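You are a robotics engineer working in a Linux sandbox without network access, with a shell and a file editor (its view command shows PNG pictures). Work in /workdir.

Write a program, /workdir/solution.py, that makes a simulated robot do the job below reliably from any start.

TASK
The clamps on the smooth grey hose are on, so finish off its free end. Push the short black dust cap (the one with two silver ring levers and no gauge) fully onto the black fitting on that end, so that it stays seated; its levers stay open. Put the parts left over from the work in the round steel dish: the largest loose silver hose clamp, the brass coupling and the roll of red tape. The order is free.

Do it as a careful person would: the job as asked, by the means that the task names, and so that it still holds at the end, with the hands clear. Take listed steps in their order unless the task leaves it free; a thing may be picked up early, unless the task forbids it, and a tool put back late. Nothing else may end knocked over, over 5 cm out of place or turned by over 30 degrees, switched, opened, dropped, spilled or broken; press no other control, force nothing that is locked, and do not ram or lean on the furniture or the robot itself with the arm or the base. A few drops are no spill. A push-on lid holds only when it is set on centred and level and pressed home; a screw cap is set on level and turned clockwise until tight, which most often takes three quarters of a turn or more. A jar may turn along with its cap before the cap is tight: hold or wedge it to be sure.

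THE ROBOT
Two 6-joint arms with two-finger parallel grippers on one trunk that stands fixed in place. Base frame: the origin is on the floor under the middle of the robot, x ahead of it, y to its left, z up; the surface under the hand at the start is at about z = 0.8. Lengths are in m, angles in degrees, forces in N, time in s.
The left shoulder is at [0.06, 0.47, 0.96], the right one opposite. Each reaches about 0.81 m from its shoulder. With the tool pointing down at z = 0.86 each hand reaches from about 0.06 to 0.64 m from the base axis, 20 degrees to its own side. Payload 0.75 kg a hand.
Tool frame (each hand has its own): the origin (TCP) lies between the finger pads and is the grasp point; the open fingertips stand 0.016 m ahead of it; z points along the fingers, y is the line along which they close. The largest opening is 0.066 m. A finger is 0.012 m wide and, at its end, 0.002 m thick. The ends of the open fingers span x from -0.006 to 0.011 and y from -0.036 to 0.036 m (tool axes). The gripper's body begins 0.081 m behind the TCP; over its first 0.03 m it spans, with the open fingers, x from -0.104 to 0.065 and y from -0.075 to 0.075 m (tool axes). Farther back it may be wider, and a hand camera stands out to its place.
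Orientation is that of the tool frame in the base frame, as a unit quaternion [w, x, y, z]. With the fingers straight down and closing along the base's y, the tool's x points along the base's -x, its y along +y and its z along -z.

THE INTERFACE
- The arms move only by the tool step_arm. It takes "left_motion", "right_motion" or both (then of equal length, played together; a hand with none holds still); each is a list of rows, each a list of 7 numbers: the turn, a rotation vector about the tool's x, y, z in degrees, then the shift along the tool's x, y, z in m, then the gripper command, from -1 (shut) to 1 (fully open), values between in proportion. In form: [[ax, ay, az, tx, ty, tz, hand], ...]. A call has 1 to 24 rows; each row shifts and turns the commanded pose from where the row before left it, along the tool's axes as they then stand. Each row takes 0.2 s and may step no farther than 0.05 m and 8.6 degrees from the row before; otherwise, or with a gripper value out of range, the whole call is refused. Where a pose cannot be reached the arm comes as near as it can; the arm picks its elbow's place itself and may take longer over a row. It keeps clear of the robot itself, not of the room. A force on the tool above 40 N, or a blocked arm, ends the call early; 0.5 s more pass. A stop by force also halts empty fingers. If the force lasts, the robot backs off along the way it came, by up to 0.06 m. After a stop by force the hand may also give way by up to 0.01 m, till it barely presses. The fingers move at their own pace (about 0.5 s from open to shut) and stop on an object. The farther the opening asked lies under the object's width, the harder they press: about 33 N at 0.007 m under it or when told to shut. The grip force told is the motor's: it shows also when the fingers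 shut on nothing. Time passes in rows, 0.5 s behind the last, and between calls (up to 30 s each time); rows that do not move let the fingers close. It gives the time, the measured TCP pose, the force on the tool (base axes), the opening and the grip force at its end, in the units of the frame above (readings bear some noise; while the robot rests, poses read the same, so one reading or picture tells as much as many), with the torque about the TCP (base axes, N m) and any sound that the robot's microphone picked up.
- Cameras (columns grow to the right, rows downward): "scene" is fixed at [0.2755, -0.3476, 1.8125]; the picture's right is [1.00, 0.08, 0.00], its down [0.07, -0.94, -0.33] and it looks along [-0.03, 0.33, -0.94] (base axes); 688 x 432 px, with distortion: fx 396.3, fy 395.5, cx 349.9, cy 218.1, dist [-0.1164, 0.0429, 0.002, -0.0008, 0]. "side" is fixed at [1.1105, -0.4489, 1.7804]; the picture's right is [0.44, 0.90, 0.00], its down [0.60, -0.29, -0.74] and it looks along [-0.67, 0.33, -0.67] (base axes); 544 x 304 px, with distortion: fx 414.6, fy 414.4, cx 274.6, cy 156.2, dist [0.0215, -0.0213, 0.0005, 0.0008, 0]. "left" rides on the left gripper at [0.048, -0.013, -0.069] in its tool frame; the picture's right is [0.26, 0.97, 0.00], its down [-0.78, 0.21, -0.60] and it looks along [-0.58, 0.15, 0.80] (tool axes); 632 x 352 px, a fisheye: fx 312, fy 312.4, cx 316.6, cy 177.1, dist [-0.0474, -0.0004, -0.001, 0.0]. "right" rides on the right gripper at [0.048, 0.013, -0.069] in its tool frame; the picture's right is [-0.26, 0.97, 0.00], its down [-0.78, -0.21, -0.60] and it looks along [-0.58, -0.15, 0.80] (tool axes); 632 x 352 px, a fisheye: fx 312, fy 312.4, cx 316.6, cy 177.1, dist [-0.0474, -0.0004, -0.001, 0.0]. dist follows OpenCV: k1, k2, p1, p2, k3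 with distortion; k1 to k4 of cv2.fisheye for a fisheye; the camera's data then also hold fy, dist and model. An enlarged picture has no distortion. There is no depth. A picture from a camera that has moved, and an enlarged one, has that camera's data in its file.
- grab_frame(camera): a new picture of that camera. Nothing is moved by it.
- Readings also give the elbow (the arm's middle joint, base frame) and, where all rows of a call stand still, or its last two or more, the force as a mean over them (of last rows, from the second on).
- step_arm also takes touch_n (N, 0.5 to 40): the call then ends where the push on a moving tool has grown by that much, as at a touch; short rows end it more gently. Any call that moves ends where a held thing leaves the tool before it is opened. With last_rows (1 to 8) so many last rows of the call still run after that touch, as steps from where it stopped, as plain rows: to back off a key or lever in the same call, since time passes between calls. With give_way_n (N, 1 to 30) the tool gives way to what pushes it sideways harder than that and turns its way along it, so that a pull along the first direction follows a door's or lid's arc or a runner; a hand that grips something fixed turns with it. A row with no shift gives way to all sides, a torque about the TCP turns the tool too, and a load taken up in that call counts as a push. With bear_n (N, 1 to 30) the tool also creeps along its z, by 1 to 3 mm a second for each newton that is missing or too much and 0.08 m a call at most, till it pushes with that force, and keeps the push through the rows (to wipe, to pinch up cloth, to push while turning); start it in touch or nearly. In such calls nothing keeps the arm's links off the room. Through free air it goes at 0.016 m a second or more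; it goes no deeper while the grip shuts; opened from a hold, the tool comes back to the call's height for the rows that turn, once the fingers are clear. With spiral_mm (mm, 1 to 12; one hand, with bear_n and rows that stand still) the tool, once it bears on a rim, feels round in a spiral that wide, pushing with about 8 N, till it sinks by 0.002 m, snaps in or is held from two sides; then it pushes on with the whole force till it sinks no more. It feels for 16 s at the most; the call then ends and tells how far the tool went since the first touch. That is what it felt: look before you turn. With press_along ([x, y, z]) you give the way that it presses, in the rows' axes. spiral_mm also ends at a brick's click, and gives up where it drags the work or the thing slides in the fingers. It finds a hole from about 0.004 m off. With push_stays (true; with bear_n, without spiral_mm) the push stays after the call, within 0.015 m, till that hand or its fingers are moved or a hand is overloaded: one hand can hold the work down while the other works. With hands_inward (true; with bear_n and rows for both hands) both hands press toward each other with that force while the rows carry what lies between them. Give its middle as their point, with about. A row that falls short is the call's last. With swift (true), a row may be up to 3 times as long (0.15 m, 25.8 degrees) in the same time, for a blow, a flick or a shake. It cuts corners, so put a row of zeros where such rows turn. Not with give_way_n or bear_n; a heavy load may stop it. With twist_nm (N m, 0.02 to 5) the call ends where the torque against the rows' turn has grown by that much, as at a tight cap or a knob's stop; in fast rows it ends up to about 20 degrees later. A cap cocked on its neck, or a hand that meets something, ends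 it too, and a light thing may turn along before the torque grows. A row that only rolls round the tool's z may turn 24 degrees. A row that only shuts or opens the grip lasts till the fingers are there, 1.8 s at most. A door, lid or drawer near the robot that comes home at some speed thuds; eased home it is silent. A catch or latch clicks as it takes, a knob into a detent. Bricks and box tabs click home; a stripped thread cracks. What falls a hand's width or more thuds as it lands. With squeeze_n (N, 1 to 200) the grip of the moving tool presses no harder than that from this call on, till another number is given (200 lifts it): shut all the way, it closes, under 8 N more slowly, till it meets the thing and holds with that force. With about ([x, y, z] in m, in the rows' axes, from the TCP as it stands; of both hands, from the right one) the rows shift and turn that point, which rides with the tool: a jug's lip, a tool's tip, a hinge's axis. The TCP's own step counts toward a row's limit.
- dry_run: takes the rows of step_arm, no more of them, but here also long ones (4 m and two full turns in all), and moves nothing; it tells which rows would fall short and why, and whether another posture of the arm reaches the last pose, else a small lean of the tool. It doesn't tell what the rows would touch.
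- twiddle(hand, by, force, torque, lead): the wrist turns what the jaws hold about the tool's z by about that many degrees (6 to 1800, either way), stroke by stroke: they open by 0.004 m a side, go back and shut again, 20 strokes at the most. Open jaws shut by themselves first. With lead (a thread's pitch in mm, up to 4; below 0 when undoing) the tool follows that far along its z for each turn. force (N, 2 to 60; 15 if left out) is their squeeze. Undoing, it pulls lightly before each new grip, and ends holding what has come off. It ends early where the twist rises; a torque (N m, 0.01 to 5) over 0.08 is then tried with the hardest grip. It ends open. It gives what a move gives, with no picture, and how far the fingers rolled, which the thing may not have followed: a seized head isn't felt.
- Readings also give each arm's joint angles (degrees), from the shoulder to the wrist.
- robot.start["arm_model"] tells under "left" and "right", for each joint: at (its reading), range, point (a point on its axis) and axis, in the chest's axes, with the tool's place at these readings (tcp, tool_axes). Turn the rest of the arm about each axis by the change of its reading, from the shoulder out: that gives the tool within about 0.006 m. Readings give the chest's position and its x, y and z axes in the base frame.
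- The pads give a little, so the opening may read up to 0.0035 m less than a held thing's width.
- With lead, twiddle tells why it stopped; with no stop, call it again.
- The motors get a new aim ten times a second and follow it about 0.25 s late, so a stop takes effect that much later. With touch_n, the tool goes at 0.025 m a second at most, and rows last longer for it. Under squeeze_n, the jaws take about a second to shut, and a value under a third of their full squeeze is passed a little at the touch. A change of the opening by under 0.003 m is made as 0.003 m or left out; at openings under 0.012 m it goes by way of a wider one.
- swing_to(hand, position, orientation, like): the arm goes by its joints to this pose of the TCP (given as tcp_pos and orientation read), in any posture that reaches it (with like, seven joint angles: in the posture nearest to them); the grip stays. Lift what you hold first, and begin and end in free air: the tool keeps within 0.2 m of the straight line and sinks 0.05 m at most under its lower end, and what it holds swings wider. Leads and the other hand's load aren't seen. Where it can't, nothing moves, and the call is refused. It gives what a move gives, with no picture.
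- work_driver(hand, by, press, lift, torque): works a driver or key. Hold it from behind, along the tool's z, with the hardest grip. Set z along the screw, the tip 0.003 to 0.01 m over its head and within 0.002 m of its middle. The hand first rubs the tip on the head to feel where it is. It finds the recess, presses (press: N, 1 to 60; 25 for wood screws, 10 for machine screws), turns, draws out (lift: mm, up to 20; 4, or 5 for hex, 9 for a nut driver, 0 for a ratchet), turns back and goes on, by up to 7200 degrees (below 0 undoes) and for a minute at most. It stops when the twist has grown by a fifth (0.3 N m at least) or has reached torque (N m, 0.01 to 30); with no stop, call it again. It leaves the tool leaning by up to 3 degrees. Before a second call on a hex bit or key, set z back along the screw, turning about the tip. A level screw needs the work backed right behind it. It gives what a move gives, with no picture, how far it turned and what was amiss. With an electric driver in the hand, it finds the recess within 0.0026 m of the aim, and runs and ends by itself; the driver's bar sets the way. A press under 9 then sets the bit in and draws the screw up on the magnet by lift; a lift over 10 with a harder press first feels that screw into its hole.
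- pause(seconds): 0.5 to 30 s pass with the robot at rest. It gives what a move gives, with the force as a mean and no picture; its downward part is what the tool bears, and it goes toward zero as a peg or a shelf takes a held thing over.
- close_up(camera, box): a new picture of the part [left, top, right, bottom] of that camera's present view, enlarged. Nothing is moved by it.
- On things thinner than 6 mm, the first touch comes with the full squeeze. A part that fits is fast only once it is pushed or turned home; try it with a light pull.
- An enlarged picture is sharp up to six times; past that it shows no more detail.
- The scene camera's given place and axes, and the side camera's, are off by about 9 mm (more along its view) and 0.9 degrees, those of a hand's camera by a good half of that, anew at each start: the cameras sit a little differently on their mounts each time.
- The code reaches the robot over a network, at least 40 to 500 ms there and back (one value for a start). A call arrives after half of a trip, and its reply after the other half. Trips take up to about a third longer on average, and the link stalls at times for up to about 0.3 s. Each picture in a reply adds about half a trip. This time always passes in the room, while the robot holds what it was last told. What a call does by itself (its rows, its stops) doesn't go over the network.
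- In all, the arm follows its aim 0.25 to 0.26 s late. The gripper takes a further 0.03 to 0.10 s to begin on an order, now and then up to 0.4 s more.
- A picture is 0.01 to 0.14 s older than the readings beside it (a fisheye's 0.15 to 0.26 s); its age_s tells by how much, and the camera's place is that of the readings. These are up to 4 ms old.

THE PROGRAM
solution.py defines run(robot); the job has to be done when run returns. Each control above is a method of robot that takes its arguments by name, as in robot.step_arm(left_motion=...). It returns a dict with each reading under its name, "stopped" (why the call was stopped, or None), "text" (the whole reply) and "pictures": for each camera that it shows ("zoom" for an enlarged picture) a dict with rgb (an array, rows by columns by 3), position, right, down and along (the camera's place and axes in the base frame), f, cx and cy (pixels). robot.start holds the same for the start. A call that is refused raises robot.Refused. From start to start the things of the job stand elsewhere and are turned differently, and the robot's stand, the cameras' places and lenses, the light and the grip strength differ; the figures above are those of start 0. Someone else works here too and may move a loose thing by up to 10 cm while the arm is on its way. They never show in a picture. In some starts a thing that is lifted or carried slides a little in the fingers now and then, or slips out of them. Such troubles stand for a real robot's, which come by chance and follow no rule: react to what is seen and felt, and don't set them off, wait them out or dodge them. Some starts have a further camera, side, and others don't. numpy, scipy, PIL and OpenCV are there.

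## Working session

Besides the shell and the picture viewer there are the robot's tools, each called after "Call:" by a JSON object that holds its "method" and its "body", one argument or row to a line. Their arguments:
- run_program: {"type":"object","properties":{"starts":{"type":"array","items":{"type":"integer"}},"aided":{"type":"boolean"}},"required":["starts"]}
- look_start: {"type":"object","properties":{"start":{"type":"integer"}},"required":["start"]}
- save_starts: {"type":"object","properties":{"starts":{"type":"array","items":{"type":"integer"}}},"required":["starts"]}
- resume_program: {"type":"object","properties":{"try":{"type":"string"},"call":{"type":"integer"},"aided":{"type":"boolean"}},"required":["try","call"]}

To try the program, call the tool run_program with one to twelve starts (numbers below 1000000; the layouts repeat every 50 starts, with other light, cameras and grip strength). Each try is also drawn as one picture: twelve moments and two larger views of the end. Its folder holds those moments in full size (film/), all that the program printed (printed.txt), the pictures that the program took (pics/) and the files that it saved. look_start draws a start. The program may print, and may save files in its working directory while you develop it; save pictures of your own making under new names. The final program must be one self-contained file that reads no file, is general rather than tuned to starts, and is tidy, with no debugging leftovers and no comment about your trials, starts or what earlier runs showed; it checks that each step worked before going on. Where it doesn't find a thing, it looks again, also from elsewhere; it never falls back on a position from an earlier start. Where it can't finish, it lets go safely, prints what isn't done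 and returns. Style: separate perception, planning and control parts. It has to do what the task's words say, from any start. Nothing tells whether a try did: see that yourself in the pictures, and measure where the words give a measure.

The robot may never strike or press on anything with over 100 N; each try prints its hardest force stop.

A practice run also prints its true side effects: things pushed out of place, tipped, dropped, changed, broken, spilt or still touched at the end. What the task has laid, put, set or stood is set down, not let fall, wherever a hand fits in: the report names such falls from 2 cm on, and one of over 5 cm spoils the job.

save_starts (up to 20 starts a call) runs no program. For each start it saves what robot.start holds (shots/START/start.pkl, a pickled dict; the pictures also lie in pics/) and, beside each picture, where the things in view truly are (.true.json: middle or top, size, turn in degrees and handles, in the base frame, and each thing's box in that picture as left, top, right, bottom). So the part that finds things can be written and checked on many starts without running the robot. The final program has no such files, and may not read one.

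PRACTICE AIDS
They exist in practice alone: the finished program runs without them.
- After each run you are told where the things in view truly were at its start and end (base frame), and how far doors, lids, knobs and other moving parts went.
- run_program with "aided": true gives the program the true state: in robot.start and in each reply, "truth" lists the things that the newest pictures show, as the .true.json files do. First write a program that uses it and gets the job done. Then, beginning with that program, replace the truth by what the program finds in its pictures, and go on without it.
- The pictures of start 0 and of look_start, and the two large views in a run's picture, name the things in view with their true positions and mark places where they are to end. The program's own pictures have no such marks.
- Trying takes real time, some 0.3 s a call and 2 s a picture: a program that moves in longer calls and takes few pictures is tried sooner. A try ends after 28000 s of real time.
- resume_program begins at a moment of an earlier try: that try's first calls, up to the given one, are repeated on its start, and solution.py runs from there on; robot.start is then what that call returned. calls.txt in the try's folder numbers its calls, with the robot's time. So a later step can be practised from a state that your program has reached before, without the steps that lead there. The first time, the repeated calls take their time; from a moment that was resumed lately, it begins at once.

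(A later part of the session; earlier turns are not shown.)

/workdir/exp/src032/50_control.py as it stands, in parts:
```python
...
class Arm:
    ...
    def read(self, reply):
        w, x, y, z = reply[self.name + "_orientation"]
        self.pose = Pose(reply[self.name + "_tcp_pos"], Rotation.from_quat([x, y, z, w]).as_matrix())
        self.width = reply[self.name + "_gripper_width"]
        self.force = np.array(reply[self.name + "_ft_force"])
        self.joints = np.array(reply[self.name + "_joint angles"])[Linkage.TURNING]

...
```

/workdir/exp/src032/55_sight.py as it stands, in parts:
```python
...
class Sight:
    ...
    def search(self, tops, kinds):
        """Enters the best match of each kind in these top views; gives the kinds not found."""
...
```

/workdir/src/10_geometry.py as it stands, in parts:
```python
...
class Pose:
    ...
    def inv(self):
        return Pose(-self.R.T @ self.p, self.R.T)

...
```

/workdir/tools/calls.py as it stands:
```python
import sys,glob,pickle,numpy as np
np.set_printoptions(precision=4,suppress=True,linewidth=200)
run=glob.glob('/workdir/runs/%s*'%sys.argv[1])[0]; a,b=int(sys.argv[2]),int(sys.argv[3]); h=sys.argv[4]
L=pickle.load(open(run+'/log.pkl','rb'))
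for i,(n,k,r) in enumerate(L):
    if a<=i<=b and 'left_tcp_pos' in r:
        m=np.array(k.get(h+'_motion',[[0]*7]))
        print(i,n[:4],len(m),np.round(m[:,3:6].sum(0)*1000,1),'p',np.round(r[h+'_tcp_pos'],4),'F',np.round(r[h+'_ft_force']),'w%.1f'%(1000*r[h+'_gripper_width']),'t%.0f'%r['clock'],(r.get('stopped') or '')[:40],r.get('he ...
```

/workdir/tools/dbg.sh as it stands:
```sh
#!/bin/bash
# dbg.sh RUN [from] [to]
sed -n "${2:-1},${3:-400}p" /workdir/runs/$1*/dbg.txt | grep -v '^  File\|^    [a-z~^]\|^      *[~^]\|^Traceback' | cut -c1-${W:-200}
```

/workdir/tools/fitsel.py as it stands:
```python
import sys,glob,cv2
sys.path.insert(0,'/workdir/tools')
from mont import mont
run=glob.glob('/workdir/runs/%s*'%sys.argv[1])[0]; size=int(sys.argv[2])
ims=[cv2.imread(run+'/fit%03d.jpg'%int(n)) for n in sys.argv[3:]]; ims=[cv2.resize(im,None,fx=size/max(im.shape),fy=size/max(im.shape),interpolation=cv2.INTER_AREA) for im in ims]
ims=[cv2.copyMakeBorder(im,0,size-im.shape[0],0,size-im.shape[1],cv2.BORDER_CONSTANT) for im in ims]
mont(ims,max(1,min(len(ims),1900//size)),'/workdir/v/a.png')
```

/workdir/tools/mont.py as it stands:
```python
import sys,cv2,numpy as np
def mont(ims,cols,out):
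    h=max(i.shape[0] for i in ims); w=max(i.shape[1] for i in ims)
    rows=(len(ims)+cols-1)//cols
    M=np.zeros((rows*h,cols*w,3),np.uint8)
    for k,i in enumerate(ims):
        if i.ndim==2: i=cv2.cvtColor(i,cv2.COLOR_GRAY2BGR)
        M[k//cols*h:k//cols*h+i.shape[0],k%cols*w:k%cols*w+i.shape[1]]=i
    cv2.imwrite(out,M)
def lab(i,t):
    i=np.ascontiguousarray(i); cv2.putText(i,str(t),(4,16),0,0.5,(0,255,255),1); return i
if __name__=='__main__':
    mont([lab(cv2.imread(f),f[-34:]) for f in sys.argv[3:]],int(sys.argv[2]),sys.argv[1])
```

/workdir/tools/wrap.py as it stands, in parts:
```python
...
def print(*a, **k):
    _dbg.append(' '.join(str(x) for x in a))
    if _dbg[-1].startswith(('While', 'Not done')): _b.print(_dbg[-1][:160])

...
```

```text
truly, at the start (base frame, m): wide hose clamp middle [0.5, 0.062, 0.805], turned 61.0 degrees; steel parts dish middle [0.42, 0.3, 0.821], turned 100.0 degrees; cam adapter middle [0.528, -0.281, 0.817], turned -132.0 degrees; brass coupling middle [0.398, 0.163, 0.814], turned 174.0 degrees; insulating tape middle [0.309, -0.013, 0.809], turned -14.0 degrees; dust cap first cam lever middle [0.391, 0.014, 0.818], turned to 125.0 degrees (shut 0.0, open 125.0); dust cap second cam lever middle [0.391, -0.054, 0.818], turned to 125.0 degrees (shut 0.0, open 125.0); dust cap middle [0.419, -0.02, 0.818], turned 90.0 degrees; wide clamp screw middle [0.499, 0.085, 0.805], turned to -0.0 degrees (shut 0.0, open 720.0); gauge coupler first cam lever middle [0.559, 0.241, 0.818], turned to 0.0 degrees (shut 0.0, open 125.0); test valve lever middle [0.566, 0.315, 0.845], turned to 0.0 degrees (shut 0.0, open 90.0); nut driver middle [0.578, 0.022, 0.816], turned 94.0 degrees; gauge coupler middle [0.582, 0.29, 0.827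], turned -177.0 degrees; gauge coupler second cam lever middle [0.61, 0.243, 0.818], turned to 0.0 degrees (shut 0.0, open 125.0); rear clamp screw middle [0.534, -0.309, 0.827], turned to 0.0 degrees (shut 0.0, open 1980.0)
truly, at the end (base frame, m): wide hose clamp middle [0.396, 0.275, 0.819], turned 18.0 degrees; steel parts dish middle [0.42, 0.302, 0.821], turned 101.0 degrees; cam adapter middle [0.527, -0.285, 0.817], turned -130.0 degrees; brass coupling middle [0.446, 0.291, 0.828], turned -110.0 degrees; insulating tape middle [0.401, 0.325, 0.823], turned -54.0 degrees; wide clamp screw middle [0.412, 0.293, 0.819], turned to 0.0 degrees (shut 0.0, open 720.0); dust cap first cam lever middle [0.504, -0.304, 0.826], turned to 125.0 degrees (shut 0.0, open 125.0); rear clamp screw middle [0.534, -0.313, 0.828], turned to 0.0 degrees (shut 0.0, open 1980.0); test valve lever middle [0.566, 0.315, 0.845], turned to 0.0 degrees (shut 0.0, open 90.0); dust cap middle [0.505, -0.26, 0.821], turned -130.0 degrees; dust cap second cam lever middle [0.548, -0.252, 0.815], turned to 125.0 degrees (shut 0.0, open 125.0); gauge coupler middle [0.582, 0.29, 0.827], turned -177.0 degrees; worn rubber gasket middle [0.655, 0.5, 0.802], turned 90.0 degrees; gauge coupler first cam lever middle [0.559, 0.241, 0.818], turned to 0.0 degrees (shut 0.0, open 125.0)
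truly, parts that move: dust cap first cam lever turns from 0 (shut) to 125 (open) degrees: 125 at the start, 125 to 125 on the way, 125 at the end; dust cap second cam lever turns from 0 (shut) to 125 (open) degrees: 125 at the start, 125 to 125 on the way, 125 at the end; wide clamp screw turns from 0 (shut) to 720 (open) degrees: -0 at the start, -0 to -0 on the way, 0 at the end; gauge coupler first cam lever turns from 0 (shut) to 125 (open) degrees: 0 at the start, 0 to 0 on the way, 0 at the end; test valve lever turns from 0 (shut) to 90 (open) degrees: 0 at the start, 0 to 0 on the way, 0 at the end; gauge coupler second cam lever turns from 0 (shut) to 125 (open) degrees: 0 at the start, 0 to 0 on the way, 0 at the end; rear clamp screw turns from 0 (shut) to 1980 (open) degrees: 0 at the start, 0 to 0 on the way, 0 at the end; pump rocker switch turns from -12 (shut) to 12 (open) degrees: -12 at the start, -12 to -12 on the way, -12 at the end

start 138: the program ran to its end; ended at 303 s after 210 calls; force stops 0; side effects: none; picture: runs/034_start138/film.png
truly, at the start (base frame, m): wide hose clamp middle [0.452, 0.189, 0.805], turned 67.0 degrees; steel parts dish middle [0.393, 0.339, 0.821], turned -24.0 degrees; cam adapter middle [0.478, -0.231, 0.817], turned -132.0 degrees; brass coupling middle [0.319, 0.155, 0.814], turned 7.0 degrees; insulating tape middle [0.269, 0.024, 0.809], turned -70.0 degrees; dust cap second cam lever middle [0.341, -0.004, 0.818], turned to 125.0 degrees (shut 0.0, open 125.0); dust cap middle [0.369, 0.03, 0.818], turned 90.0 degrees; wide clamp screw middle [0.448, 0.212, 0.805], turned to -0.0 degrees (shut 0.0, open 720.0); dust cap first cam lever middle [0.341, 0.064, 0.818], turned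 to 125.0 degrees (shut 0.0, open 125.0); gauge coupler first cam lever middle [0.509, 0.291, 0.818], turned to 0.0 degrees (shut 0.0, open 125.0); test valve lever middle [0.516, 0.365, 0.845], turned to 0.0 degrees (shut 0.0, open 90.0); gauge coupler middle [0.532, 0.34, 0.827], turned -177.0 degrees; nut driver middle [0.528, 0.072, 0.816], turned 94.0 degrees; gauge coupler second cam lever middle [0.56, 0.293, 0.818], turned to 0.0 degrees (shut 0.0, open 125.0); rear clamp screw middle [0.484, -0.259, 0.827], turned to 0.0 degrees (shut 0.0, open 1980.0); hose clamp middle [0.622, 0.41, 0.809], turned -170.0 degrees
truly, at the end (base frame, m): wide hose clamp middle [0.373, 0.323, 0.819], turned 26.0 degrees; steel parts dish middle [0.389, 0.348, 0.821], turned -22.0 degrees; cam adapter middle [0.478, -0.235, 0.817], turned -131.0 degrees; brass coupling middle [0.423, 0.35, 0.828], turned 74.0 degrees; insulating tape middle [0.373, 0.373, 0.823], turned -82.0 degrees; wide clamp screw middle [0.386, 0.343, 0.819], turned to 0.0 degrees (shut 0.0, open 720.0); test valve lever middle [0.516, 0.365, 0.845], turned to 0.0 degrees (shut 0.0, open 90.0); battery plug middle [0.585, 0.637, 0.893], turned 90.0 degrees; gauge coupler middle [0.532, 0.34, 0.827], turned -177.0 degrees; dust cap first cam lever middle [0.457, -0.254, 0.832], turned to 125.0 degrees (shut 0.0, open 125.0); gauge coupler first cam lever middle [0.509, 0.291, 0.818], turned to 0.0 degrees (shut 0.0, open 125.0); rear clamp screw middle [0.485, -0.264, 0.827], turned to 0.0 degrees (shut 0.0, open 1980.0); pump rocker switch middle [0.581, 0.694, 0.869], turned to -12.0 degrees (shut -12.0, open 12.0); worn rubber gasket middle [0.605, 0.55, 0.802], turned 90.0 degrees; dust cap middle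 [0.456, -0.211, 0.822], turned -129.0 degrees; gauge coupler second cam lever middle [0.56, 0.293, 0.818], turned to 0.0 degrees (shut 0.0, open 125.0)
truly, parts that move: dust cap second cam lever turns from 0 (shut) to 125 (open) degrees: 125 at the start, 125 to 125 on the way, 125 at the end; wide clamp screw turns from 0 (shut) to 720 (open) degrees: -0 at the start, -0 to -0 on the way, 0 at the end; dust cap first cam lever turns from 0 (shut) to 125 (open) degrees: 125 at the start, 125 to 125 on the way, 125 at the end; gauge coupler first cam lever turns from 0 (shut) to 125 (open) degrees: 0 at the start, 0 to 0 on the way, 0 at the end; test valve lever turns from 0 (shut) to 90 (open) degrees: 0 at the start, 0 to 0 on the way, 0 at the end; gauge coupler second cam lever turns from 0 (shut) to 125 (open) degrees: 0 at the start, 0 to 0 on the way, 0 at the end; rear clamp screw turns from 0 (shut) to 1980 (open) degrees: 0 at the start, 0 to 0 on the way, 0 at the end; pump rocker switch turns from -12 (shut) to 12 (open) degrees: -12 at the start, -12 to -12 on the way, -12 at the end
While dealing with the dust cap: the right hand lost sight of the dust cap.

start 139: the program ran to its end; ended at 377 s after 259 calls; force stops 0; side effects: none; picture: runs/034_start139/film.png
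truly, at the start (base frame, m): wide hose clamp middle [0.4, 0.061, 0.805], turned 46.0 degrees; steel parts dish middle [0.327, 0.265, 0.821], turned -46.0 degrees; cam adapter middle [0.478, -0.281, 0.817], turned -132.0 degrees; brass coupling middle [0.304, 0.071, 0.814], turned -149.0 degrees; insulating tape middle [0.27, -0.167, 0.809], turned 151.0 degrees; wide clamp screw middle [0.405, 0.084, 0.805], turned to -0.0 degrees (shut 0.0, open 720.0); gauge coupler first cam lever middle [0.509, 0.241, 0.818], turned to 0.0 degrees (shut 0.0, open 125.0); test valve lever middle [0.516, 0.315, 0.845], turned to 0.0 degrees (shut 0.0, open 90.0); dust cap first cam lever middle [0.341, 0.014, 0.818], turned to 125.0 degrees (shut 0.0, open 125.0); gauge coupler middle [0.532, 0.29, 0.827], turned -177.0 degrees; nut driver middle [0.528, 0.022, 0.816], turned 94.0 degrees; gauge coupler second cam lever middle [0.56, 0.243, 0.818], turned to 0.0 degrees (shut 0.0, open 125.0); dust cap middle [0.369, -0.02, 0.818], turned 90.0 degrees; dust cap second cam lever middle [0.341, -0.054, 0.818], turned to 125.0 degrees (shut 0.0, open 125.0); hose clamp middle [0.622, 0.36, 0.809], turned -170.0 degrees; hose clamp middle [0.671, 0.317, 0.809], turned 100.0 degrees
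truly, at the end (base frame, m): wide hose clamp middle [0.308, 0.242, 0.819], turned -14.0 degrees; steel parts dish middle [0.325, 0.272, 0.821], turned -43.0 degrees; cam adapter middle [0.478, -0.286, 0.817], turned -130.0 degrees; brass coupling middle [0.354, 0.268, 0.828], turned -108.0 degrees; insulating tape middle [0.307, 0.296, 0.823], turned 116.0 degrees; wide clamp screw middle [0.331, 0.249, 0.819], turned to 0.0 degrees (shut 0.0, open 720.0); dust cap first cam lever middle [0.457, -0.305, 0.832], turned to 125.0 degrees (shut 0.0, open 125.0); battery plug middle [0.585, 0.587, 0.893], turned 90.0 degrees; test valve lever middle [0.516, 0.315, 0.845], turned to 0.0 degrees (shut 0.0, open 90.0); dust cap middle [0.456, -0.262, 0.822], turned -129.0 degrees; pump rocker switch middle [0.581, 0.644, 0.869], turned to -12.0 degrees (shut -12.0, open 12.0); gauge coupler middle [0.532, 0.29, 0.827], turned -177.0 degrees; worn rubber gasket middle [0.605, 0.5, 0.802], turned 90.0 degrees; battery isolator knob middle [0.58, 0.711, 0.877], turned to 0.0 degrees (shut 0.0, open 90.0); dust cap second cam lever middle [0.498, -0.254, 0.81], turned to 125.0 degrees (shut 0.0, open 125.0); gauge coupler first cam lever middle [0.509, 0.241, 0.818], turned to 0.0 degrees (shut 0.0, open 125.0)
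truly, parts that move: wide clamp screw turns from 0 (shut) to 720 (open) degrees: -0 at the start, -0 to -0 on the way, 0 at the end; gauge coupler first cam lever turns from 0 (shut) to 125 (open) degrees: 0 at the start, 0 to 0 on the way, 0 at the end; test valve lever turns from 0 (shut) to 90 (open) degrees: 0 at the start, 0 to 0 on the way, 0 at the end; dust cap first cam lever turns from 0 (shut) to 125 (open) degrees: 125 at the start, 125 to 125 on the way, 125 at the end; gauge coupler second cam lever turns from 0 (shut) to 125 (open) degrees: 0 at the start, 0 to 0 on the way, 0 at the end; dust cap second cam lever turns from 0 (shut) to 125 (open) degrees: 125 at the start, 125 to 125 on the way, 125 at the end; pump rocker switch turns from -12 (shut) to 12 (open) degrees: -12 at the start, -12 to -12 on the way, -12 at the end; battery isolator knob turns from 0 (shut) to 90 (open) degrees: 0 at the start, 0 to 0 on the way, 0 at the end
While dealing with the brass coupling: the brass coupling slipped out of the left hand.
```

```bash
cd /workdir; W=165 tools/dbg.sh 034_start118 | sed -n '/inspect L tape/,$p' | head -95 | cut -c1-165
```

```text
[59] inspect L tape
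     [61] spot: {tape: 1.0, cap: 0.87}(0.271 -0.029 0.800 y0 p0)
  fit15  score 0.77 moved [ 4.8 -5.2 -8.6] [4.7 2.7 0. ] at [ 0.275 -0.034  0.791] yaw 0.1 pitch -2.7
  fit16  score 0.73 moved [2.2 0.4 7.6] [ 0.3 -0.   0. ] at [ 0.278 -0.034  0.799] yaw 0.1 pitch -2.7
  fit17  score 0.73 moved [ 0.8 -1.3 -0.3] [-0.1 -0.   0. ] at [ 0.279 -0.036  0.798] yaw 0.1 pitch -2.7
     [72] close_on: L p[ 0.258 -0.043  0.819] off[-4.  1. -5.] w13.0 q[ 69.  54.  50.   0.  82. -11.] s0.572 lean 5 twist -11 err [ 0.1  0.  -1.2] fz6
  fit18  score 0.58 moved [2.5 4.5 1.6] [-0.5 -0.4  0. ] at [0.338 0.304 0.796] yaw 0.1 pitch -5.3
   [81] step_arm stopped in row 2 (left hand): the force on the tool passed its limit at 40 N (the readings []
   MISHAP in lower stopped in row 2 (left hand): the force on the tool passed its limit at 40 N (the readings are from after the stop); the commanded pose is now the
While dealing with the red tape: stopped in row 2 (left hand): the force on the tool passed its limit at 40 N (the readings are from after the stop); the commanded p
[81] put_back L
     [91] lower: True(0.258 -0.043 0.819 y100 p5)[ 1.7 -0.4  1.3]
     [92] let_go: L p[ 0.26  -0.044  0.82 ] off[-5. -2. -1.] w26.9 q[ 68.  54.  50.   1.  82. -12.] s0.572
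[93] look_round [tape] [tape cap]
     [98] search: {cap: 0.94, tape: 1.0} dish(0.338 0.304 0.796 y0 p-5) fitting(0.463 -0.251 0.821 y136 p5) cap(0.349 -0.021 0.818 y180 p0) tape(0.276 -0.058 0.800 y
[98] stow tape
[98] inspect L tape
     [101] spot: {tape: 1.0, cap: 0.9}(0.273 -0.033 0.800 y0 p0)
  fit19  score 0.77 moved [ 5.5  0.8 -5.8] [4.6 2.7 0. ] at [ 0.278 -0.032  0.794] yaw 0.1 pitch -2.7
  fit20  score 0.73 moved [ 2.  -1.2  5.8] [ 0.2 -0.1  0. ] at [ 0.281 -0.033  0.8  ] yaw 0.1 pitch -2.6
  fit21  score 0.73 moved [ 0.6 -1.4 -0.8] [0.1 0.1 0. ] at [ 0.281 -0.035  0.799] yaw 0.1 pitch -2.7
     [114] close_on: L p[ 0.259 -0.044  0.819] off[-4. -3.  2.] w13.2 q[ 68.  54.  49.   1.  82. -12.] s0.572 lean 5 twist -12 err [ 1.8  0.  -0.8] fz3
  fit22  score 0.58 moved [-2.9  3.1 -0.9] [0.2 0.3 0. ] at [0.335 0.307 0.796] yaw 0.1 pitch -5.6
     [121] lower: True(0.299 0.319 0.829 y130 p-0)[ 6.5 -5.3  6.5]
     [122] let_go: L p[0.301 0.316 0.83 ] off[-6.  3. -8.] w24.6 q[ 32.   5. 134.   0.  40. -18.] s0.291
  fit23  score 0.62 moved [-10.2  -2.    0.8] [ 0.  -0.2 -0. ] at [0.324 0.305 0.797] yaw 0.1 pitch -5.4
  fit24  score 0.61 moved [-14.6  -0.8  -2.1] [ 5.7  4.9 -1.5] at [0.299 0.321 0.814] yaw 27.9 pitch -4.1
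     [127] look_in_dish: coupling(0.023 0.010 0.807 y-122 p-1) clamp(-0.021 -0.021 0.815 y-138 p3) tape(-0.025 0.016 0.814 y28 p-4)
[127] hand_over 
[128] inspect R cap
     [130] spot: {cap: 0.85}(0.345 -0.001 0.818 y-174 p0)
  fit25  score 0.41 moved [-2.3 11.2 -1. ] [ 0.6  3.5 -0.4] at [ 0.349 -0.012  0.817] yaw -174.3 pitch -3.5
  fit26  score 0.43 moved [ 4.1 -0.2  2.4] [ 0.3 -0.7  1. ] at [ 0.345 -0.012  0.819] yaw -173.4 pitch -2.8
  fit27  score 0.45 moved [ 0.4 -0.1 -1.6] [-0.1 -0.2  0.3] at [ 0.344 -0.012  0.818] yaw -173.1 pitch -2.6
     [140] close_on: R p[ 0.377 -0.007  0.824] off[1. 3. 4.] w36.0 q[ 62.  43.  72. -21.  55.  65.] s0.522 lean 20 twist -54 err [-0.2  0.  -0.9] fz2
  fit28  score 0.48 moved [ 0.5  0.6 -2.2] [-0.3 -0.4 -1.1] at [ 0.366 -0.074  0.933] yaw -61.6 pitch -25.3
  fit29  score 0.14 moved [16.5 -3.5 -9.8] [4.2 6.  0.4] at [ 0.386 -0.117  0.912] yaw -60.8 pitch -13.5
  fit30  score 0.35 moved [ 17.7  20.1 -23.4] [-7.9  0.3 -2.3] at [ 0.406 -0.106  0.898] yaw -63.6 pitch -7.6
  fit31  score 0.30 moved [-1.1  1.2  6.6] [ 0.   5.7 -0.6] at [ 0.408 -0.104  0.904] yaw -65.2 pitch -13.2
  fit32  score 0.34 moved [-3.   0.2  0.1] [ 2.   2.3 -3.2] at [ 0.407 -0.102  0.905] yaw -68.8 pitch -15.0
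     [161] let_go: R p[ 0.366 -0.074  0.932] off[-1.  2. 18.] w58.0 q[ 43.  27.  79.  26.  70. -84.] s0.502
[163] inspect R fitting
     [166] spot: {fitting: 0.86}(0.477 -0.247 0.821 y136 p5)
  fit33  score 0.46 moved [ 4.8 19.7 -5.3] [-0.3  3.9  8.2] at [ 0.46  -0.257  0.816] yaw 144.2 pitch 1.2
  fit34  score 0.49 moved [6.5 1.6 5. ] [-1.5 -0.1  0.5] at [ 0.454 -0.255  0.821] yaw 144.6 pitch 1.2
  fit35  score 0.48 moved [ 1.4  0.1 -1.5] [-0.5 -0.1  0.1] at [ 0.453 -0.254  0.82 ] yaw 144.8 pitch 1.4
     [183] close_on: R p[ 0.489 -0.28   0.829] off[-0.  2.  1.] w22.5 q[  29.   35.   84.  -13.   66. -111.] s0.487 lean 13 twist 117 err [-0.8  0.   0.3] fz2
  fit36  score 0.47 moved [ 2.4  2.3 -0.6] [-1.5  1.8 -1. ] at [ 0.49  -0.283  0.83 ] yaw -32.1 pitch 10.0
[184] draw_hose 
  fit37  score 0.44 moved [-0.  -0.  -0.1] [ 0.1 -0.1  0. ] at [ 0.488 -0.276  0.863] yaw -36.8 pitch -2.6
  fit38  score 0.46 moved [-0.1 -0.2  0.5] [-0.3  0.2  0.2] at [ 0.488 -0.238  0.867] yaw -51.5 pitch -14.4
  fit39  score 0.48 moved [-1.2 -0.2 -0.1] [-1.5  5.8  0.1] at [ 0.487 -0.194  0.865] yaw -65.2 pitch -22.4
  fit40  score 0.48 moved [ 0.9 -0.  -0.2] [-0.5  0.3 -0.2] at [ 0.484 -0.198  0.867] yaw -64.1 pitch -17.2
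     [193] draw_hose: R p[ 0.484 -0.197  0.867] off[ 2.  9. 25.] w22.1 q[ 26.  36.  76.  19.  70. -97.] s0.512(0.464 -0.158 0.872 y116 p19) held[-43.2   0.5   8. ]
[193] insert 
  fit41  score 0.39 moved [ 0.1  2.1 -0.6] [-1.6  1.3  4.9] at [0.355 0.032 0.929] yaw 21.3 pitch 4.7
  fit42  score 0.15 moved [-10.1 -10.5  -0.9] [  7.5 -12.4   0.7] at [ 0.433 -0.119  0.887] yaw -64.3 pitch -7.2
  fit43  score 0.18 moved [  3.4 -11.    4.3] [ 10.4 -12.6   1.8] at [ 0.439 -0.132  0.887] yaw -63.5 pitch -6.9
   MISHAP in measure the right hand lost sight of the dust cap
While dealing with the dust cap: the right hand lost sight of the dust cap.
[198] part_hands 
[200] lay_hose_back 
     [205] let_go: R p[ 0.489 -0.278  0.829] off[0. 3. 8.] w38.1 q[  29.   35.   84.  -13.   66. -113.] s0.488
[209] look_round [cap fitting] [cap]
     [213] search: {fitting: 0.91} dish(0.324 0.305 0.797 y0 p-5) fitting(0.459 -0.262 0.821 y144 p5)
[213] inspect R fitting
     [216] spot: {fitting: 0.85}(0.469 -0.242 0.821 y144 p5)
  fit44  score 0.48 moved [-6.1 23.4 -3.4] [-2.5  4.5  2.6] at [ 0.46  -0.264  0.817] yaw 146.5 pitch 0.6
  fit45  score 0.50 moved [7.2 2.8 4.1] [0.6 0.2 0.6] at [ 0.453 -0.263  0.821] yaw 147.1 pitch 0.4
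  fit46  score 0.47 moved [ 2.3 -0.4 -0.9] [ 0.5 -0.2  0.1] at [ 0.451 -0.261  0.82 ] yaw 147.3 pitch 0.5
     [229] close_on: R p[ 0.488 -0.285  0.829] off[-1.  3.  0.] w22.4 q[  29.   35.   85.  -15.   66. -113.] s0.484 lean 14 twist 119 err [ 0.6  0.  -0.7] fz2
  fit47  score 0.47 moved [0.8 2.3 0.3] [-0.9  1.4 -0.9] at [ 0.487 -0.287  0.829] yaw -29.4 pitch 10.5
[230] draw_hose 
  fit48  score 0.46 moved [-0.3 -0.4  0.1] [ 0.  -0.   0.3] at [ 0.486 -0.279  0.862] yaw -34.2 pitch -2.5
  fit49  score 0.46 moved [ 0.1  0.5 -0.3] [-0.4  0.1  0.1] at [ 0.485 -0.243  0.867] yaw -48.6 pitch -14.5
  fit50  score 0.46 moved [-0.8 -0.2  0.1] [-1.7  5.1 -0.1] at [ 0.483 -0.2    0.866] yaw -61.9 pitch -23.2
  fit51  score 0.48 moved [ 0.7 -0.1  0.5] [-0.6  0.   0.1] at [ 0.484 -0.202  0.867] yaw -61.8 pitch -17.6
     [240] draw_hose: R p[ 0.484 -0.201  0.868] off[ 1.  8. 25.] w22.1 q[  26.   36.   76.   19.   71. -100.] s0.513(0.462 -0.163 0.874 y118 p21) held[-43.6   0.5   
[240] insert 
  fit52  score 0.44 moved [-0.3 -0.1  0.2] [1.  2.1 0.7] at [0.368 0.036 0.964] yaw 37.1 pitch 1.4
  fit53  score 0.17 moved [-10.4  -2.6  -5.6] [  5.1 -13.1   1.5] at [ 0.44  -0.119  0.888] yaw -60.9 pitch -8.2
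  fit54  score 0.15 moved [-26.4  -0.7 -16.1] [ 18.3 -19.8   3.9] at [ 0.433 -0.102  0.884] yaw -61.2 pitch -1.2
   MISHAP in measure the right hand lost sight of the dust cap
While dealing with the dust cap: the right hand lost sight of the dust cap.
[246] part_hands 
[248] lay_hose_back 
     [254] let_go: R p[ 0.487 -0.283  0.834] off[ 2.  4. 14.] w38.1 q[  29.   34.   86.  -15.   65. -114.] s0.482
[258] look_round [cap fitting] [cap]
     [262] search: {fitting: 0.9} dish(0.324 0.305 0.797 y0 p-5) fitting(0.460 -0.265 0.821 y144 p5)
[262] inspect R fitting
     [265] spot: {fitting: 0.85}(0.470 -0.245 0.821 y144 p5)
  fit55  score 0.49 moved [-5.8 23.8 -3.6] [-2.4  4.5  3.6] at [ 0.46  -0.267  0.817] yaw 147.5 pitch 0.6
  fit56  score 0.50 moved [7.  2.5 4.4] [0.4 0.5 0.6] at [ 0.453 -0.266  0.821] yaw 148.1 pitch 0.1
  fit57  score 0.47 moved [ 1.7 -0.7 -1. ] [ 0.8 -0.2  0.2] at [ 0.452 -0.264  0.82 ] yaw 148.3 pitch 0.3
     [280] close_on: R p[ 0.489 -0.286  0.829] off[-0.  1.  1.] w22.8 q[  29.   35.   85.  -15.   66. -114.] s0.484 lean 14 twist 120 err [ 0.8  0.  -0.9] fz3
```

```bash
cd /workdir; ls tools exp; cat tools/wrap.py; python3 tools/calls.py 034_start118 77 82 left
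```

```text
exp:
cap.pkl
d1.py
dd.py
e1.py
e10.py
e11.py
e2.py
e3.py
e4.py
e5.py
e6.py
e7.py
e8.py
e9.py
f.py
fin.pkl
fin2.pkl
fit.pkl
ht.py
hull.py
hull2.py
hull3.py
hull4.py
m1.py
mc.py
mc2.py
models0.py
p.pkl
pd.py
pl.py
r1.py
rock.py
rock2.py
src024
src032
twist.py
wb.py

tools:
bears.py
build.sh
bundle.py
calls.py
dbg.sh
dev.py
dumpfits.py
expbuild.sh
fault.py
fits.py
fitsel.py
joints.py
kin.py
mont.py
presses.py
sub.py
sum.py
trace.py
tstat.py
wrap.py


import pickle as _pickle
import builtins as _b
_dbg = []
def print(*a, **k):
    _dbg.append(' '.join(str(x) for x in a))
    if _dbg[-1].startswith(('While', 'Not done')): _b.print(_dbg[-1][:160])

class _Rec:
    def __init__(s, robot):
        s._r = robot; s.start = robot.start; s.Refused = robot.Refused; s.n = 0; s.old = []
        if _REPLAY:
            s.old = _load(*_REPLAY); s.start = s.old[0][2]
        s.log = [('start', {}, _slim(s.start))]
    def __getattr__(s, name):
        def f(**k):
            if len(s.log) < len(s.old):
                n0, k0, r = s.old[len(s.log)]
                assert n0 == name and (name != 'step_arm' or all(np.allclose(k0[m], k[m], atol=1e-6) for m in k if 'motion' in m)), ('replay differs', len(s.log), n0, name)
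            else:
                r = getattr(s._r, name)(**k)
            s.log.append((name, k, _slim(r)))
            if r.get('stopped') or 'out of reach' in r['text'] or 'sound' in r['text'] or 'heard' in r['text']:
                print('   [%d] %s' % (len(s.log) - 1, name), (r.get('stopped') or '')[:90], [l[:150] for l in r['text'].split('\n') if not l.startswith(('left_', 'right_', 'chest', 'clock', 'left joints', 'right joints', 'stop'))])
            return r
        return f
def _slim(r):
    r = dict(r)
    r['pictures'] = {c: {k: v for k, v in p.items() if k != 'rgb'} for c, p in r.get('pictures', {}).items()}
    return r
_run = run
def run(robot):
    np.set_printoptions(precision=4, suppress=True, linewidth=170)
    rec = _Rec(robot)
    try:
        _run(rec)
    except Exception:
        import traceback; _dbg.append(traceback.format_exc()); _b.print(traceback.format_exc()[-600:])
    finally:
        open('dbg.txt', 'w').write('\n'.join(_dbg) + '\n')
        _pickle.dump(rec.log, open('log.pkl', 'wb'))
_shots = [0]
def note(view, items, guess=None, pose=None, score=0, tag=''):
    im = (255 * (view.rgb[..., ::-1] / 255.) ** 0.6).astype(np.uint8).copy()
    for j, (parts, where, others) in enumerate(items):
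        o = Outline(parts, where, view, others)
        for p in view.project(where(o.points))[::2]:
            cv2.circle(im, (int(round(p[0])), int(round(p[1]))), 1, [(0, 255, 0), (255, 100, 255), (255, 255, 0)][j % 3], -1)
    _shots[0] += 1
    cv2.putText(im, '%d %s %.2f' % (_shots[0], tag, score), (4, 22), 0, 0.7, (0, 255, 255), 2)
    cv2.imwrite('fit%03d.jpg' % _shots[0], im)
    if guess is not None:
        d = (guess.inv() @ pose).vector()
        print('  fit%d %s score %.2f moved' % (_shots[0], tag, score), np.round(d[:3] * 1000, 1), np.round(np.degrees(d[3:]), 1), 'at', np.round(pose.p, 3), 'yaw %.1f pitch %.1f' % (bearing(pose.R[:, 0]), np.degrees(np.arcsin(pose.R[2, 0]))))

def _load(run, count):
    import glob, os
    run = glob.glob('/workdir/runs/%s*' % run)[0]
    L = _pickle.load(open(run + '/log.pkl', 'rb'))
    fs = sorted(f for f in glob.glob(run + '/pics/*.png') if not os.path.basename(f).startswith('000_'))
    calls = [r for n, k, r in L[1:] if r['pictures']]
    rgb = lambda f: cv2.imread(f)[..., ::-1].copy()
    for c, p in L[0][2]['pictures'].items(): p['rgb'] = rgb(run + '/pics/000_%s.png' % c)
    keep = {id(r) for n, k, r in L[:count + 1]}
    for f, r in zip(fs[len(fs) - len(calls):], calls):
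        if id(r) in keep:
            for p in r['pictures'].values(): p['rgb'] = rgb(f)
    return L[:count + 1]


def _f(x):
    if isinstance(x, Pose): return '(%s y%.0f p%.0f)' % (' '.join('%.3f' % v for v in x.p), bearing(x.R[:, 0]), np.degrees(np.arcsin(np.clip(x.R[2, 0], -1, 1))))
    if isinstance(x, Arm): return x.name[0].upper()
    if isinstance(x, Kind): return x.name.split()[-1]
    if isinstance(x, (list, tuple)): return '[' + ' '.join(_f(v) for v in x) + ']'
    if isinstance(x, float): return '%.3f' % x
    if isinstance(x, np.ndarray): return str(np.round(x * 1000, 1))
    return str(x)[:12] if isinstance(x, (int, str, bool, np.bool_)) or x is None else type(x).__name__
def _st(a): return '%s p%s off%s w%.1f q%s s%.3f' % (a.name[0].upper(), np.round(a.pose.p, 3), np.round((a.aim.p - a.pose.p) * 1000), a.width * 1000, np.round(a.joints), stretch(a, a.pose))
def _hook(cls, name, after=None, before=True):
    old = getattr(cls, name)
    def new(self, *a, **k):
        rig = getattr(self, 'rig', self); n = len(rig.robot.log) - 1
        if before: print('[%d] %s %s' % (n, name, ' '.join(_f(x) for x in a)))
        try: r = old(self, *a, **k)
        except Mishap as e:
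            if not getattr(e, 'told', 0): e.told = 1; print('   MISHAP in', name, str(e)[:150])
            raise
        if after: print('     [%d] %s: %s' % (len(rig.robot.log) - 1, name, after(self, r, *a, **k)))
        return r
    setattr(cls, name, new)
def _watch(cls):
    old = cls.solve
    def solve(self, *a, **k):
        pose, score = old(self, *a, **k)
        note(self.view if cls is BrassFitter else self.image.view, [(self.parts, pose, self.others)], self.guess, pose, score); return pose, score
    cls.solve = solve
_watch(EdgeFitter); _watch(BrassFitter)
_find = TopView.find
_scores = []
def _find2(self, pattern, allowed):
    pose, score = _find(self, pattern, allowed); _scores.append('%s %.2f' % ([k.name.split()[-1] for k in KINDS if k.looks is pattern][0], score)); return pose, score
TopView.find = _find2
def _sc():
    best = {}
    for s in _scores: n, v = s.split(); best[n] = max(best.get(n, -9), float(v))
    _scores.clear(); return str(best).replace("'", '')
if 'Sight' in globals():
    _hook(Sight, 'search', lambda s, r, *a: _sc() + ' ' + ' '.join(_f(k) + _f(p) for k, p in s.places.items()), False)
    _hook(Sight, 'spot', lambda s, r, arm, kind: _sc() + _f(s.places[kind]), False)
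    for _n in ('look_round', 'inspect', 'stow', 'put_back'): _hook(Handler, _n)
    _hook(Handler, 'close_on', lambda s, r, arm, kind, hold: _st(arm) + ' lean %.0f twist %.0f err %s' % (lean(arm.pose), twist(arm, arm.pose), _f((arm.load.held @ hold.hand).p)) + ' fz%.0f' % arm.force[2], False)
    _hook(Handler, 'let_go', lambda s, r, arm, w: _st(arm), False)
    _hook(Handler, 'lower', lambda s, r, arm, goal: str(r) + _f(goal) + _f(arm.pose.p - goal.p), False)
    _hook(Handler, 'look_in_dish', lambda s, r, kinds: ' '.join(_f(k) + _f(p) for k, p in s.contents.items()), False)
    for _n in ('hand_over', 'insert', 'rock', 'part_hands', 'lay_hose_back', 'put_cap_down'): _hook(Capper, _n)
    _hook(Capper, 'draw_hose', lambda s, r: _st(s.right) + _f(s.right.carried()) + ' held' + _f(s.right.load.held.p))
    _hook(Capper, 'measure', lambda s, r, *a, **k: 'mouth %s axis %s %s' % (_f(r[2]), np.round(np.degrees((r[0].inv() @ r[1]).R[1:, 0]), 1), _st(s.left)), False)
    _hook(Capper, 'bear', lambda s, r, f, g=0: 'g%s ' % np.round(g, 1) + 'f=%d/%d L%s R%s %s' % (*f.values(), *(np.round([l for l in s.rig.robot.log if 'clock' in l[2]][-1][2][h + '_ft_force']) for h in ('left', 'right')), _st(s.right)), False)
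77 step 4 [ 2.9 -1.8 40.6] p [0.3024 0.3148 0.8599] F [ 1.  1. 13.] w12.9 t121  
78 step 2 [-0.   0.1 18.4] p [0.3058 0.3119 0.8446] F [ 2. -1. 13.] w12.9 t122  
79 step 1 [ 4.6 -0.6  3.2] p [0.3063 0.3115 0.8441] F [ 8. -5. 19.] w12.9 t123  
80 step 1 [ 5.2 -0.6  2.8] p [0.3061 0.3112 0.8438] F [ 2. -6. 19.] w12.9 t124  
81 step 2 [ 4.6 -0.1 14.6] p [0.309  0.3088 0.8403] F [ 1. -1. -5.] w12.7 t125 stopped in row 2 (left hand): the force  
82 step 5 [ -1.3   0.5 -74.7] p [0.3034 0.3132 0.9087] F [  0.  -2. -10.] w12.9 t127  
```

```bash
cd /workdir; python3 tools/fitsel.py 034_start118 400 18 29 30 32 41 42 43 23
```

```text
(no output)
```

View /workdir/v/a.png

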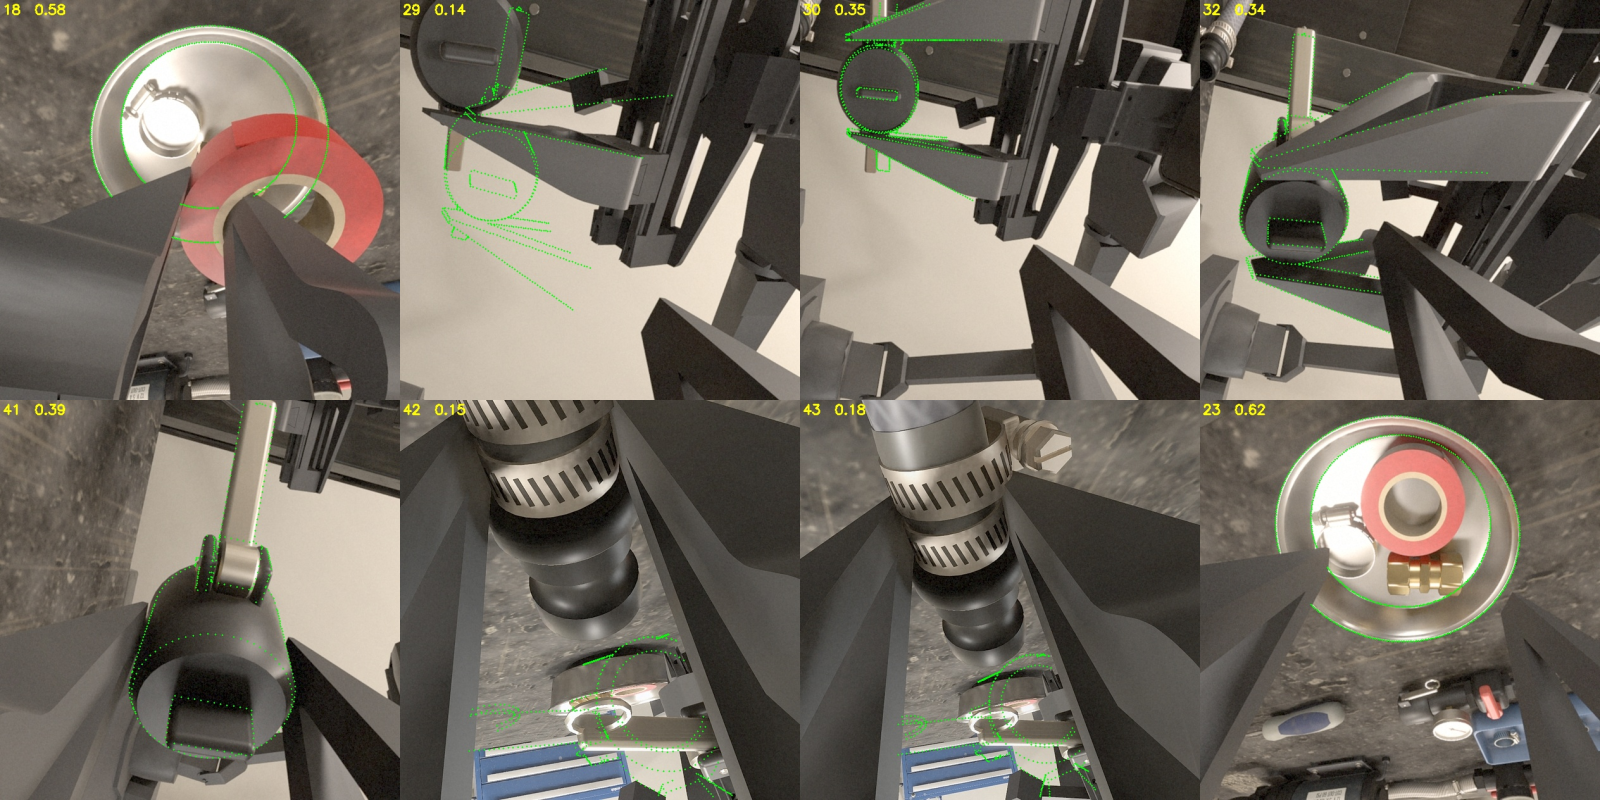

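```bash
cd /workdir; cat > exp/lk.py <<'E'
import re,glob,numpy as np
from scipy.spatial.transform import Rotation as Ro
np.set_printoptions(precision=0,suppress=True,linewidth=170)
def parse(l):
    m=re.search(r'score ([\d.]+) moved \[(.*?)\] \[(.*?)\] at \[(.*?)\] yaw (\S+) pitch (\S+)',l)
    sc=float(m[1]); d=np.array(m[2].split(),float); r=np.array(m[3].split(),float); p=np.array(m[4].split(),float)*1000
    R=Ro.from_euler('ZY',[float(m[5]),-float(m[6])],degrees=True)
    Rg=R*Ro.from_rotvec(np.radians(r*(0,1,1))).inv()
    return dict(sc=sc,p=p,R=R,gp=p-Rg.apply(d),gR=Rg)
E=[]
for run in sorted(glob.glob('runs/0[23]*')):
    try: L=open(run+'/dbg.txt').read().split('\n')
    except: continue
    try:
        j=next(i for i,l in enumerate(L) if 'measure: mouth' in l)
        k=max(i for i in range(j) if 'let_go: R' in L[i] and '0.9' in L[i].split('off')[0].split()[-1])
        c=max(i for i in range(k) if 'close_on: R' in L[i])
    except Exception as e: continue
    f=[parse(l) for l in L[c:k] if l.startswith('  fit')]
    if len(f)<4: continue
    m=parse(L[j-1]); first,last=f[1],f[-1]
    H=first['gR']*last['R'].inv(); t=first['gp']-last['p']
    e0=m['p']-m['gp']; e1=e0-t; e2=m['p']-(H.apply(m['gp']-last['p'])+first['gp'])
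    a0=np.degrees((m['gR'].inv()*m['R']).as_rotvec())[1:]; a2=np.degrees(((H*m['gR']).inv()*m['R']).as_rotvec())[1:]
    loc=lambda e:m['R'].inv().apply(e)
    print(run[5:].ljust(13),'t',loc(t),'e0',loc(e0),'e1',loc(e1),'e2',loc(e2),'a0',a0,'a2',a2,[x['sc'] for x in f[1:]])
    E.append(np.r_[loc(e0),loc(e1),loc(e2),a0,a2,loc(t)])
E=np.array(E); np.set_printoptions(precision=1); print(E.mean(0)); print(E.std(0))
E
python3 exp/lk.py | tail -42
```

```text
024_start8    t [  3. -24.  -4.] e0 [  5. -12.  -5.] e1 [ 2. 12. -1.] e2 [ 0. 14. -0.] a0 [ 2. -2.] a2 [-2.  1.] [0.33, 0.25, 0.29]
025_start25   t [-4.  1. -8.] e0 [-2.  1. -6.] e1 [ 2. -0.  2.] e2 [ 4. -2.  6.] a0 [3. 6.] a2 [-0.  5.] [0.3, 0.34, 0.33]
026_start25   t [-4.  1. -8.] e0 [-2.  1. -6.] e1 [ 2. -0.  2.] e2 [ 4. -2.  6.] a0 [3. 6.] a2 [-0.  5.] [0.3, 0.34, 0.33]
027_start34   t [ 10. -19.   1.] e0 [ 6. -9.  4.] e1 [-3. 10.  3.] e2 [-6. 16.  6.] a0 [6. 0.] a2 [3. 4.] [0.37, 0.32, 0.32]
028_start25   t [-4.  1. -8.] e0 [-2.  1. -6.] e1 [ 2. -0.  2.] e2 [ 4. -2.  6.] a0 [3. 6.] a2 [-0.  5.] [0.3, 0.34, 0.33]
029_start34   t [  8. -17.   0.] e0 [ 5. -5.  5.] e1 [-2. 12.  4.] e2 [-4. 14. 10.] a0 [5. 2.] a2 [1. 3.] [0.36, 0.34, 0.35]
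029_start8    t [  0. -24.  -3.] e0 [  4. -10.  -5.] e1 [ 3. 14. -2.] e2 [ 4. 13. -4.] a0 [3. 3.] a2 [3. 3.] [0.33, 0.28, 0.32]
029_start9    t [-4. 29.  8.] e0 [-5. 20.  9.] e1 [-1. -9.  1.] e2 [  6. -18.   3.] a0 [-0.  3.] a2 [ 1. -4.] [0.25, 0.31, 0.35]
030_start12   t [ -4. -16.   6.] e0 [  1. -16.   2.] e1 [ 5. -0. -4.] e2 [ 1.  3. -5.] a0 [ 6. -3.] a2 [5. 0.] [0.47, 0.39, 0.39]
030_start25   t [-3.  0. -8.] e0 [-3.  0. -6.] e1 [-0. -0.  2.] e2 [1. 0. 6.] a0 [4. 4.] a2 [0. 4.] [0.33, 0.33, 0.32]
030_start29   t [-8. -1.  3.] e0 [-5. -3.  8.] e1 [ 4. -2.  5.] e2 [ 5. -2.  5.] a0 [1. 3.] a2 [1. 2.] [0.37, 0.32, 0.34]
030_start33   t [-8. 12.  8.] e0 [-8.  7. 11.] e1 [ 0. -5.  2.] e2 [ 3. -7.  3.] a0 [2. 2.] a2 [2. 0.] [0.36, 0.33, 0.31]
030_start4    t [-7.  7. -1.] e0 [-4.  1. -6.] e1 [ 3. -6. -5.] e2 [ 4. -9. -8.] a0 [-2.  3.] a2 [ 2. -0.] [0.3, 0.33, 0.34]
030_start8    t [  4. -25.  -0.] e0 [  5. -11.  -4.] e1 [ 0. 15. -3.] e2 [-7. 20. -6.] a0 [ 2. -1.] a2 [2. 4.] [0.33, 0.34, 0.33]
031_start50   t [ -4.  10. -10.] e0 [-4. 17. -6.] e1 [1. 7. 4.] e2 [1. 8. 6.] a0 [2. 3.] a2 [1. 3.] [0.35, 0.37, 0.37]
031_start52   t [-2.  1.  0.] e0 [-2.  5.  5.] e1 [-0.  4.  5.] e2 [1. 4. 9.] a0 [4. 1.] a2 [1. 1.] [0.35, 0.38, 0.36]
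031_start55   t [ -1. -15.   5.] e0 [ -2. -21.   1.] e1 [-1. -5. -4.] e2 [-1. -7. -5.] a0 [ 0. -0.] a2 [ 1. -2.] [0.33, 0.3, 0.31]
031_start61   t [-8. -7. 11.] e0 [-4. -6. 12.] e1 [4. 1. 1.] e2 [-1.  3.  0.] a0 [3. 0.] a2 [2. 3.] [0.36, 0.31, 0.31]
031_start63   t [-1. 28. -0.] e0 [-4. 25. -1.] e1 [-3. -3. -0.] e2 [ 5. -9.  3.] a0 [1. 5.] a2 [ 0. -0.] [0.34, 0.36, 0.35]
031_start64   t [-13.   7.   1.] e0 [-9.  2. -2.] e1 [ 3. -5. -4.] e2 [ 3. -7. -7.] a0 [-1.  3.] a2 [2. 1.] [0.37, 0.37, 0.35]
031_start66   t [  7.  15. -13.] e0 [ 5. 31. -4.] e1 [-2. 16.  9.] e2 [-1. 16. 11.] a0 [1. 2.] a2 [-1.  2.] [0.33, 0.36, 0.35]
031_start67   t [-7.  6.  4.] e0 [-11.   2.  -2.] e1 [-4. -4. -7.] e2 [ 1. -6. -9.] a0 [-4.  3.] a2 [-0. -0.] [0.24, 0.23, 0.23]
031_start81   t [-9. 15. 15.] e0 [-8.  5. 14.] e1 [  1. -10.  -1.] e2 [ 12. -15.  -0.] a0 [-0.  5.] a2 [ 1. -2.] [0.31, 0.28, 0.33]
032_start70   t [-6. 10. -5.] e0 [-4. 15. -5.] e1 [1. 5. 0.] e2 [ 3.  4. -1.] a0 [-1.  2.] a2 [0. 1.] [0.32, 0.32, 0.32]
032_start73   t [-2. -5.  3.] e0 [-1. -1. -1.] e1 [ 0.  5. -4.] e2 [-3.  6. -6.] a0 [ 1. -1.] a2 [2. 1.] [0.39, 0.34, 0.34]
032_start75   t [-5.  0. -7.] e0 [-3.  2. -4.] e1 [2. 2. 3.] e2 [2. 3. 7.] a0 [4. 5.] a2 [1. 5.] [0.32, 0.35, 0.34]
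032_start81   t [-13.  13.  12.] e0 [-10.   0.  13.] e1 [  3. -13.   0.] e2 [ 15. -16.   2.] a0 [-2.  3.] a2 [-0. -2.] [0.35, 0.32, 0.36]
032_start83   t [-10.  10.   7.] e0 [-10.   1.   9.] e1 [ 0. -9.  1.] e2 [  3. -10.   3.] a0 [2. 1.] a2 [ 2. -1.] [0.39, 0.35, 0.36]
033_start13   t [-9. 24. -2.] e0 [-4. 24. -0.] e1 [6. 0. 2.] e2 [13. -5.  7.] a0 [1. 4.] a2 [-1. -1.] [0.29, 0.3, 0.32]
033_start15   t [-10.  -1.  -4.] e0 [-7.  1. -8.] e1 [ 3.  2. -4.] e2 [-1.  2. -5.] a0 [-2.  1.] a2 [1. 2.] [0.35, 0.36, 0.36]
033_start16   t [  7.  15. -14.] e0 [ 5. 31. -6.] e1 [-2. 16.  7.] e2 [-2. 16.  9.] a0 [1. 1.] a2 [-0.  1.] [0.32, 0.33, 0.31]
034_start118  t [-13. -22.  22.] e0 [ 16. -13.   8.] e1 [ 29.   8. -15.] e2 [ 30.   1. -22.] a0 [-29.   3.] a2 [-20.  -6.] [0.13, 0.3, 0.32, 0.35]
034_start119  t [-5.  1.  1.] e0 [-5.  9.  8.] e1 [-0.  8.  7.] e2 [-3. 11. 11.] a0 [ 5. -2.] a2 [1. 2.] [0.31, 0.36, 0.32]
034_start121  t [-7. 30.  7.] e0 [-11.  19.   3.] e1 [ -4. -11.  -4.] e2 [  7. -18.  -4.] a0 [-3.  7.] a2 [ 1. -0.] [0.28, 0.32, 0.3]
034_start122  t [-1. -5.  2.] e0 [ -1. -13.  -1.] e1 [ 0. -8. -3.] e2 [  7. -10.  -2.] a0 [-1.  7.] a2 [0. 2.] [0.35, 0.32, 0.32]
034_start130  t [-0.  6. -1.] e0 [-2.  8. -3.] e1 [-2.  2. -1.] e2 [-1.  1. -1.] a0 [0. 2.] a2 [1. 1.] [0.34, 0.34, 0.34]
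034_start132  t [-2. -5. -4.] e0 [ -1.  -6. -15.] e1 [  1.  -0. -11.] e2 [  4.  -2. -15.] a0 [-5. -1.] a2 [ 2. -4.] [0.32, 0.31, 0.3]
034_start135  t [-5. -9.  7.] e0 [-4. -5.  6.] e1 [ 1.  4. -1.] e2 [-2.  5. -1.] a0 [ 2. -0.] a2 [2. 1.] [0.35, 0.35, 0.31]
034_start137  t [-3. -3.  2.] e0 [-2. -8. -2.] e1 [ 0. -6. -4.] e2 [ 2. -8. -7.] a0 [-2.  3.] a2 [2. 2.] [0.37, 0.35, 0.33]
034_start138  t [-9. 10.  5.] e0 [-9.  6.  3.] e1 [-1. -4. -2.] e2 [ 2. -4. -2.] a0 [-2. -0.] a2 [ 1. -3.] [0.32, 0.31, 0.34]
[-1.9  2.3  0.7  1.2  1.5  0.   2.4  0.8  1.   1.   2.1  0.7  1.2 -3.1  0.9  0.6]
[ 5.2 12.3  6.5  4.5  7.1  4.6  5.7  9.2  7.   4.9  2.6  3.2  2.6  5.5 14.2  6.9]
```

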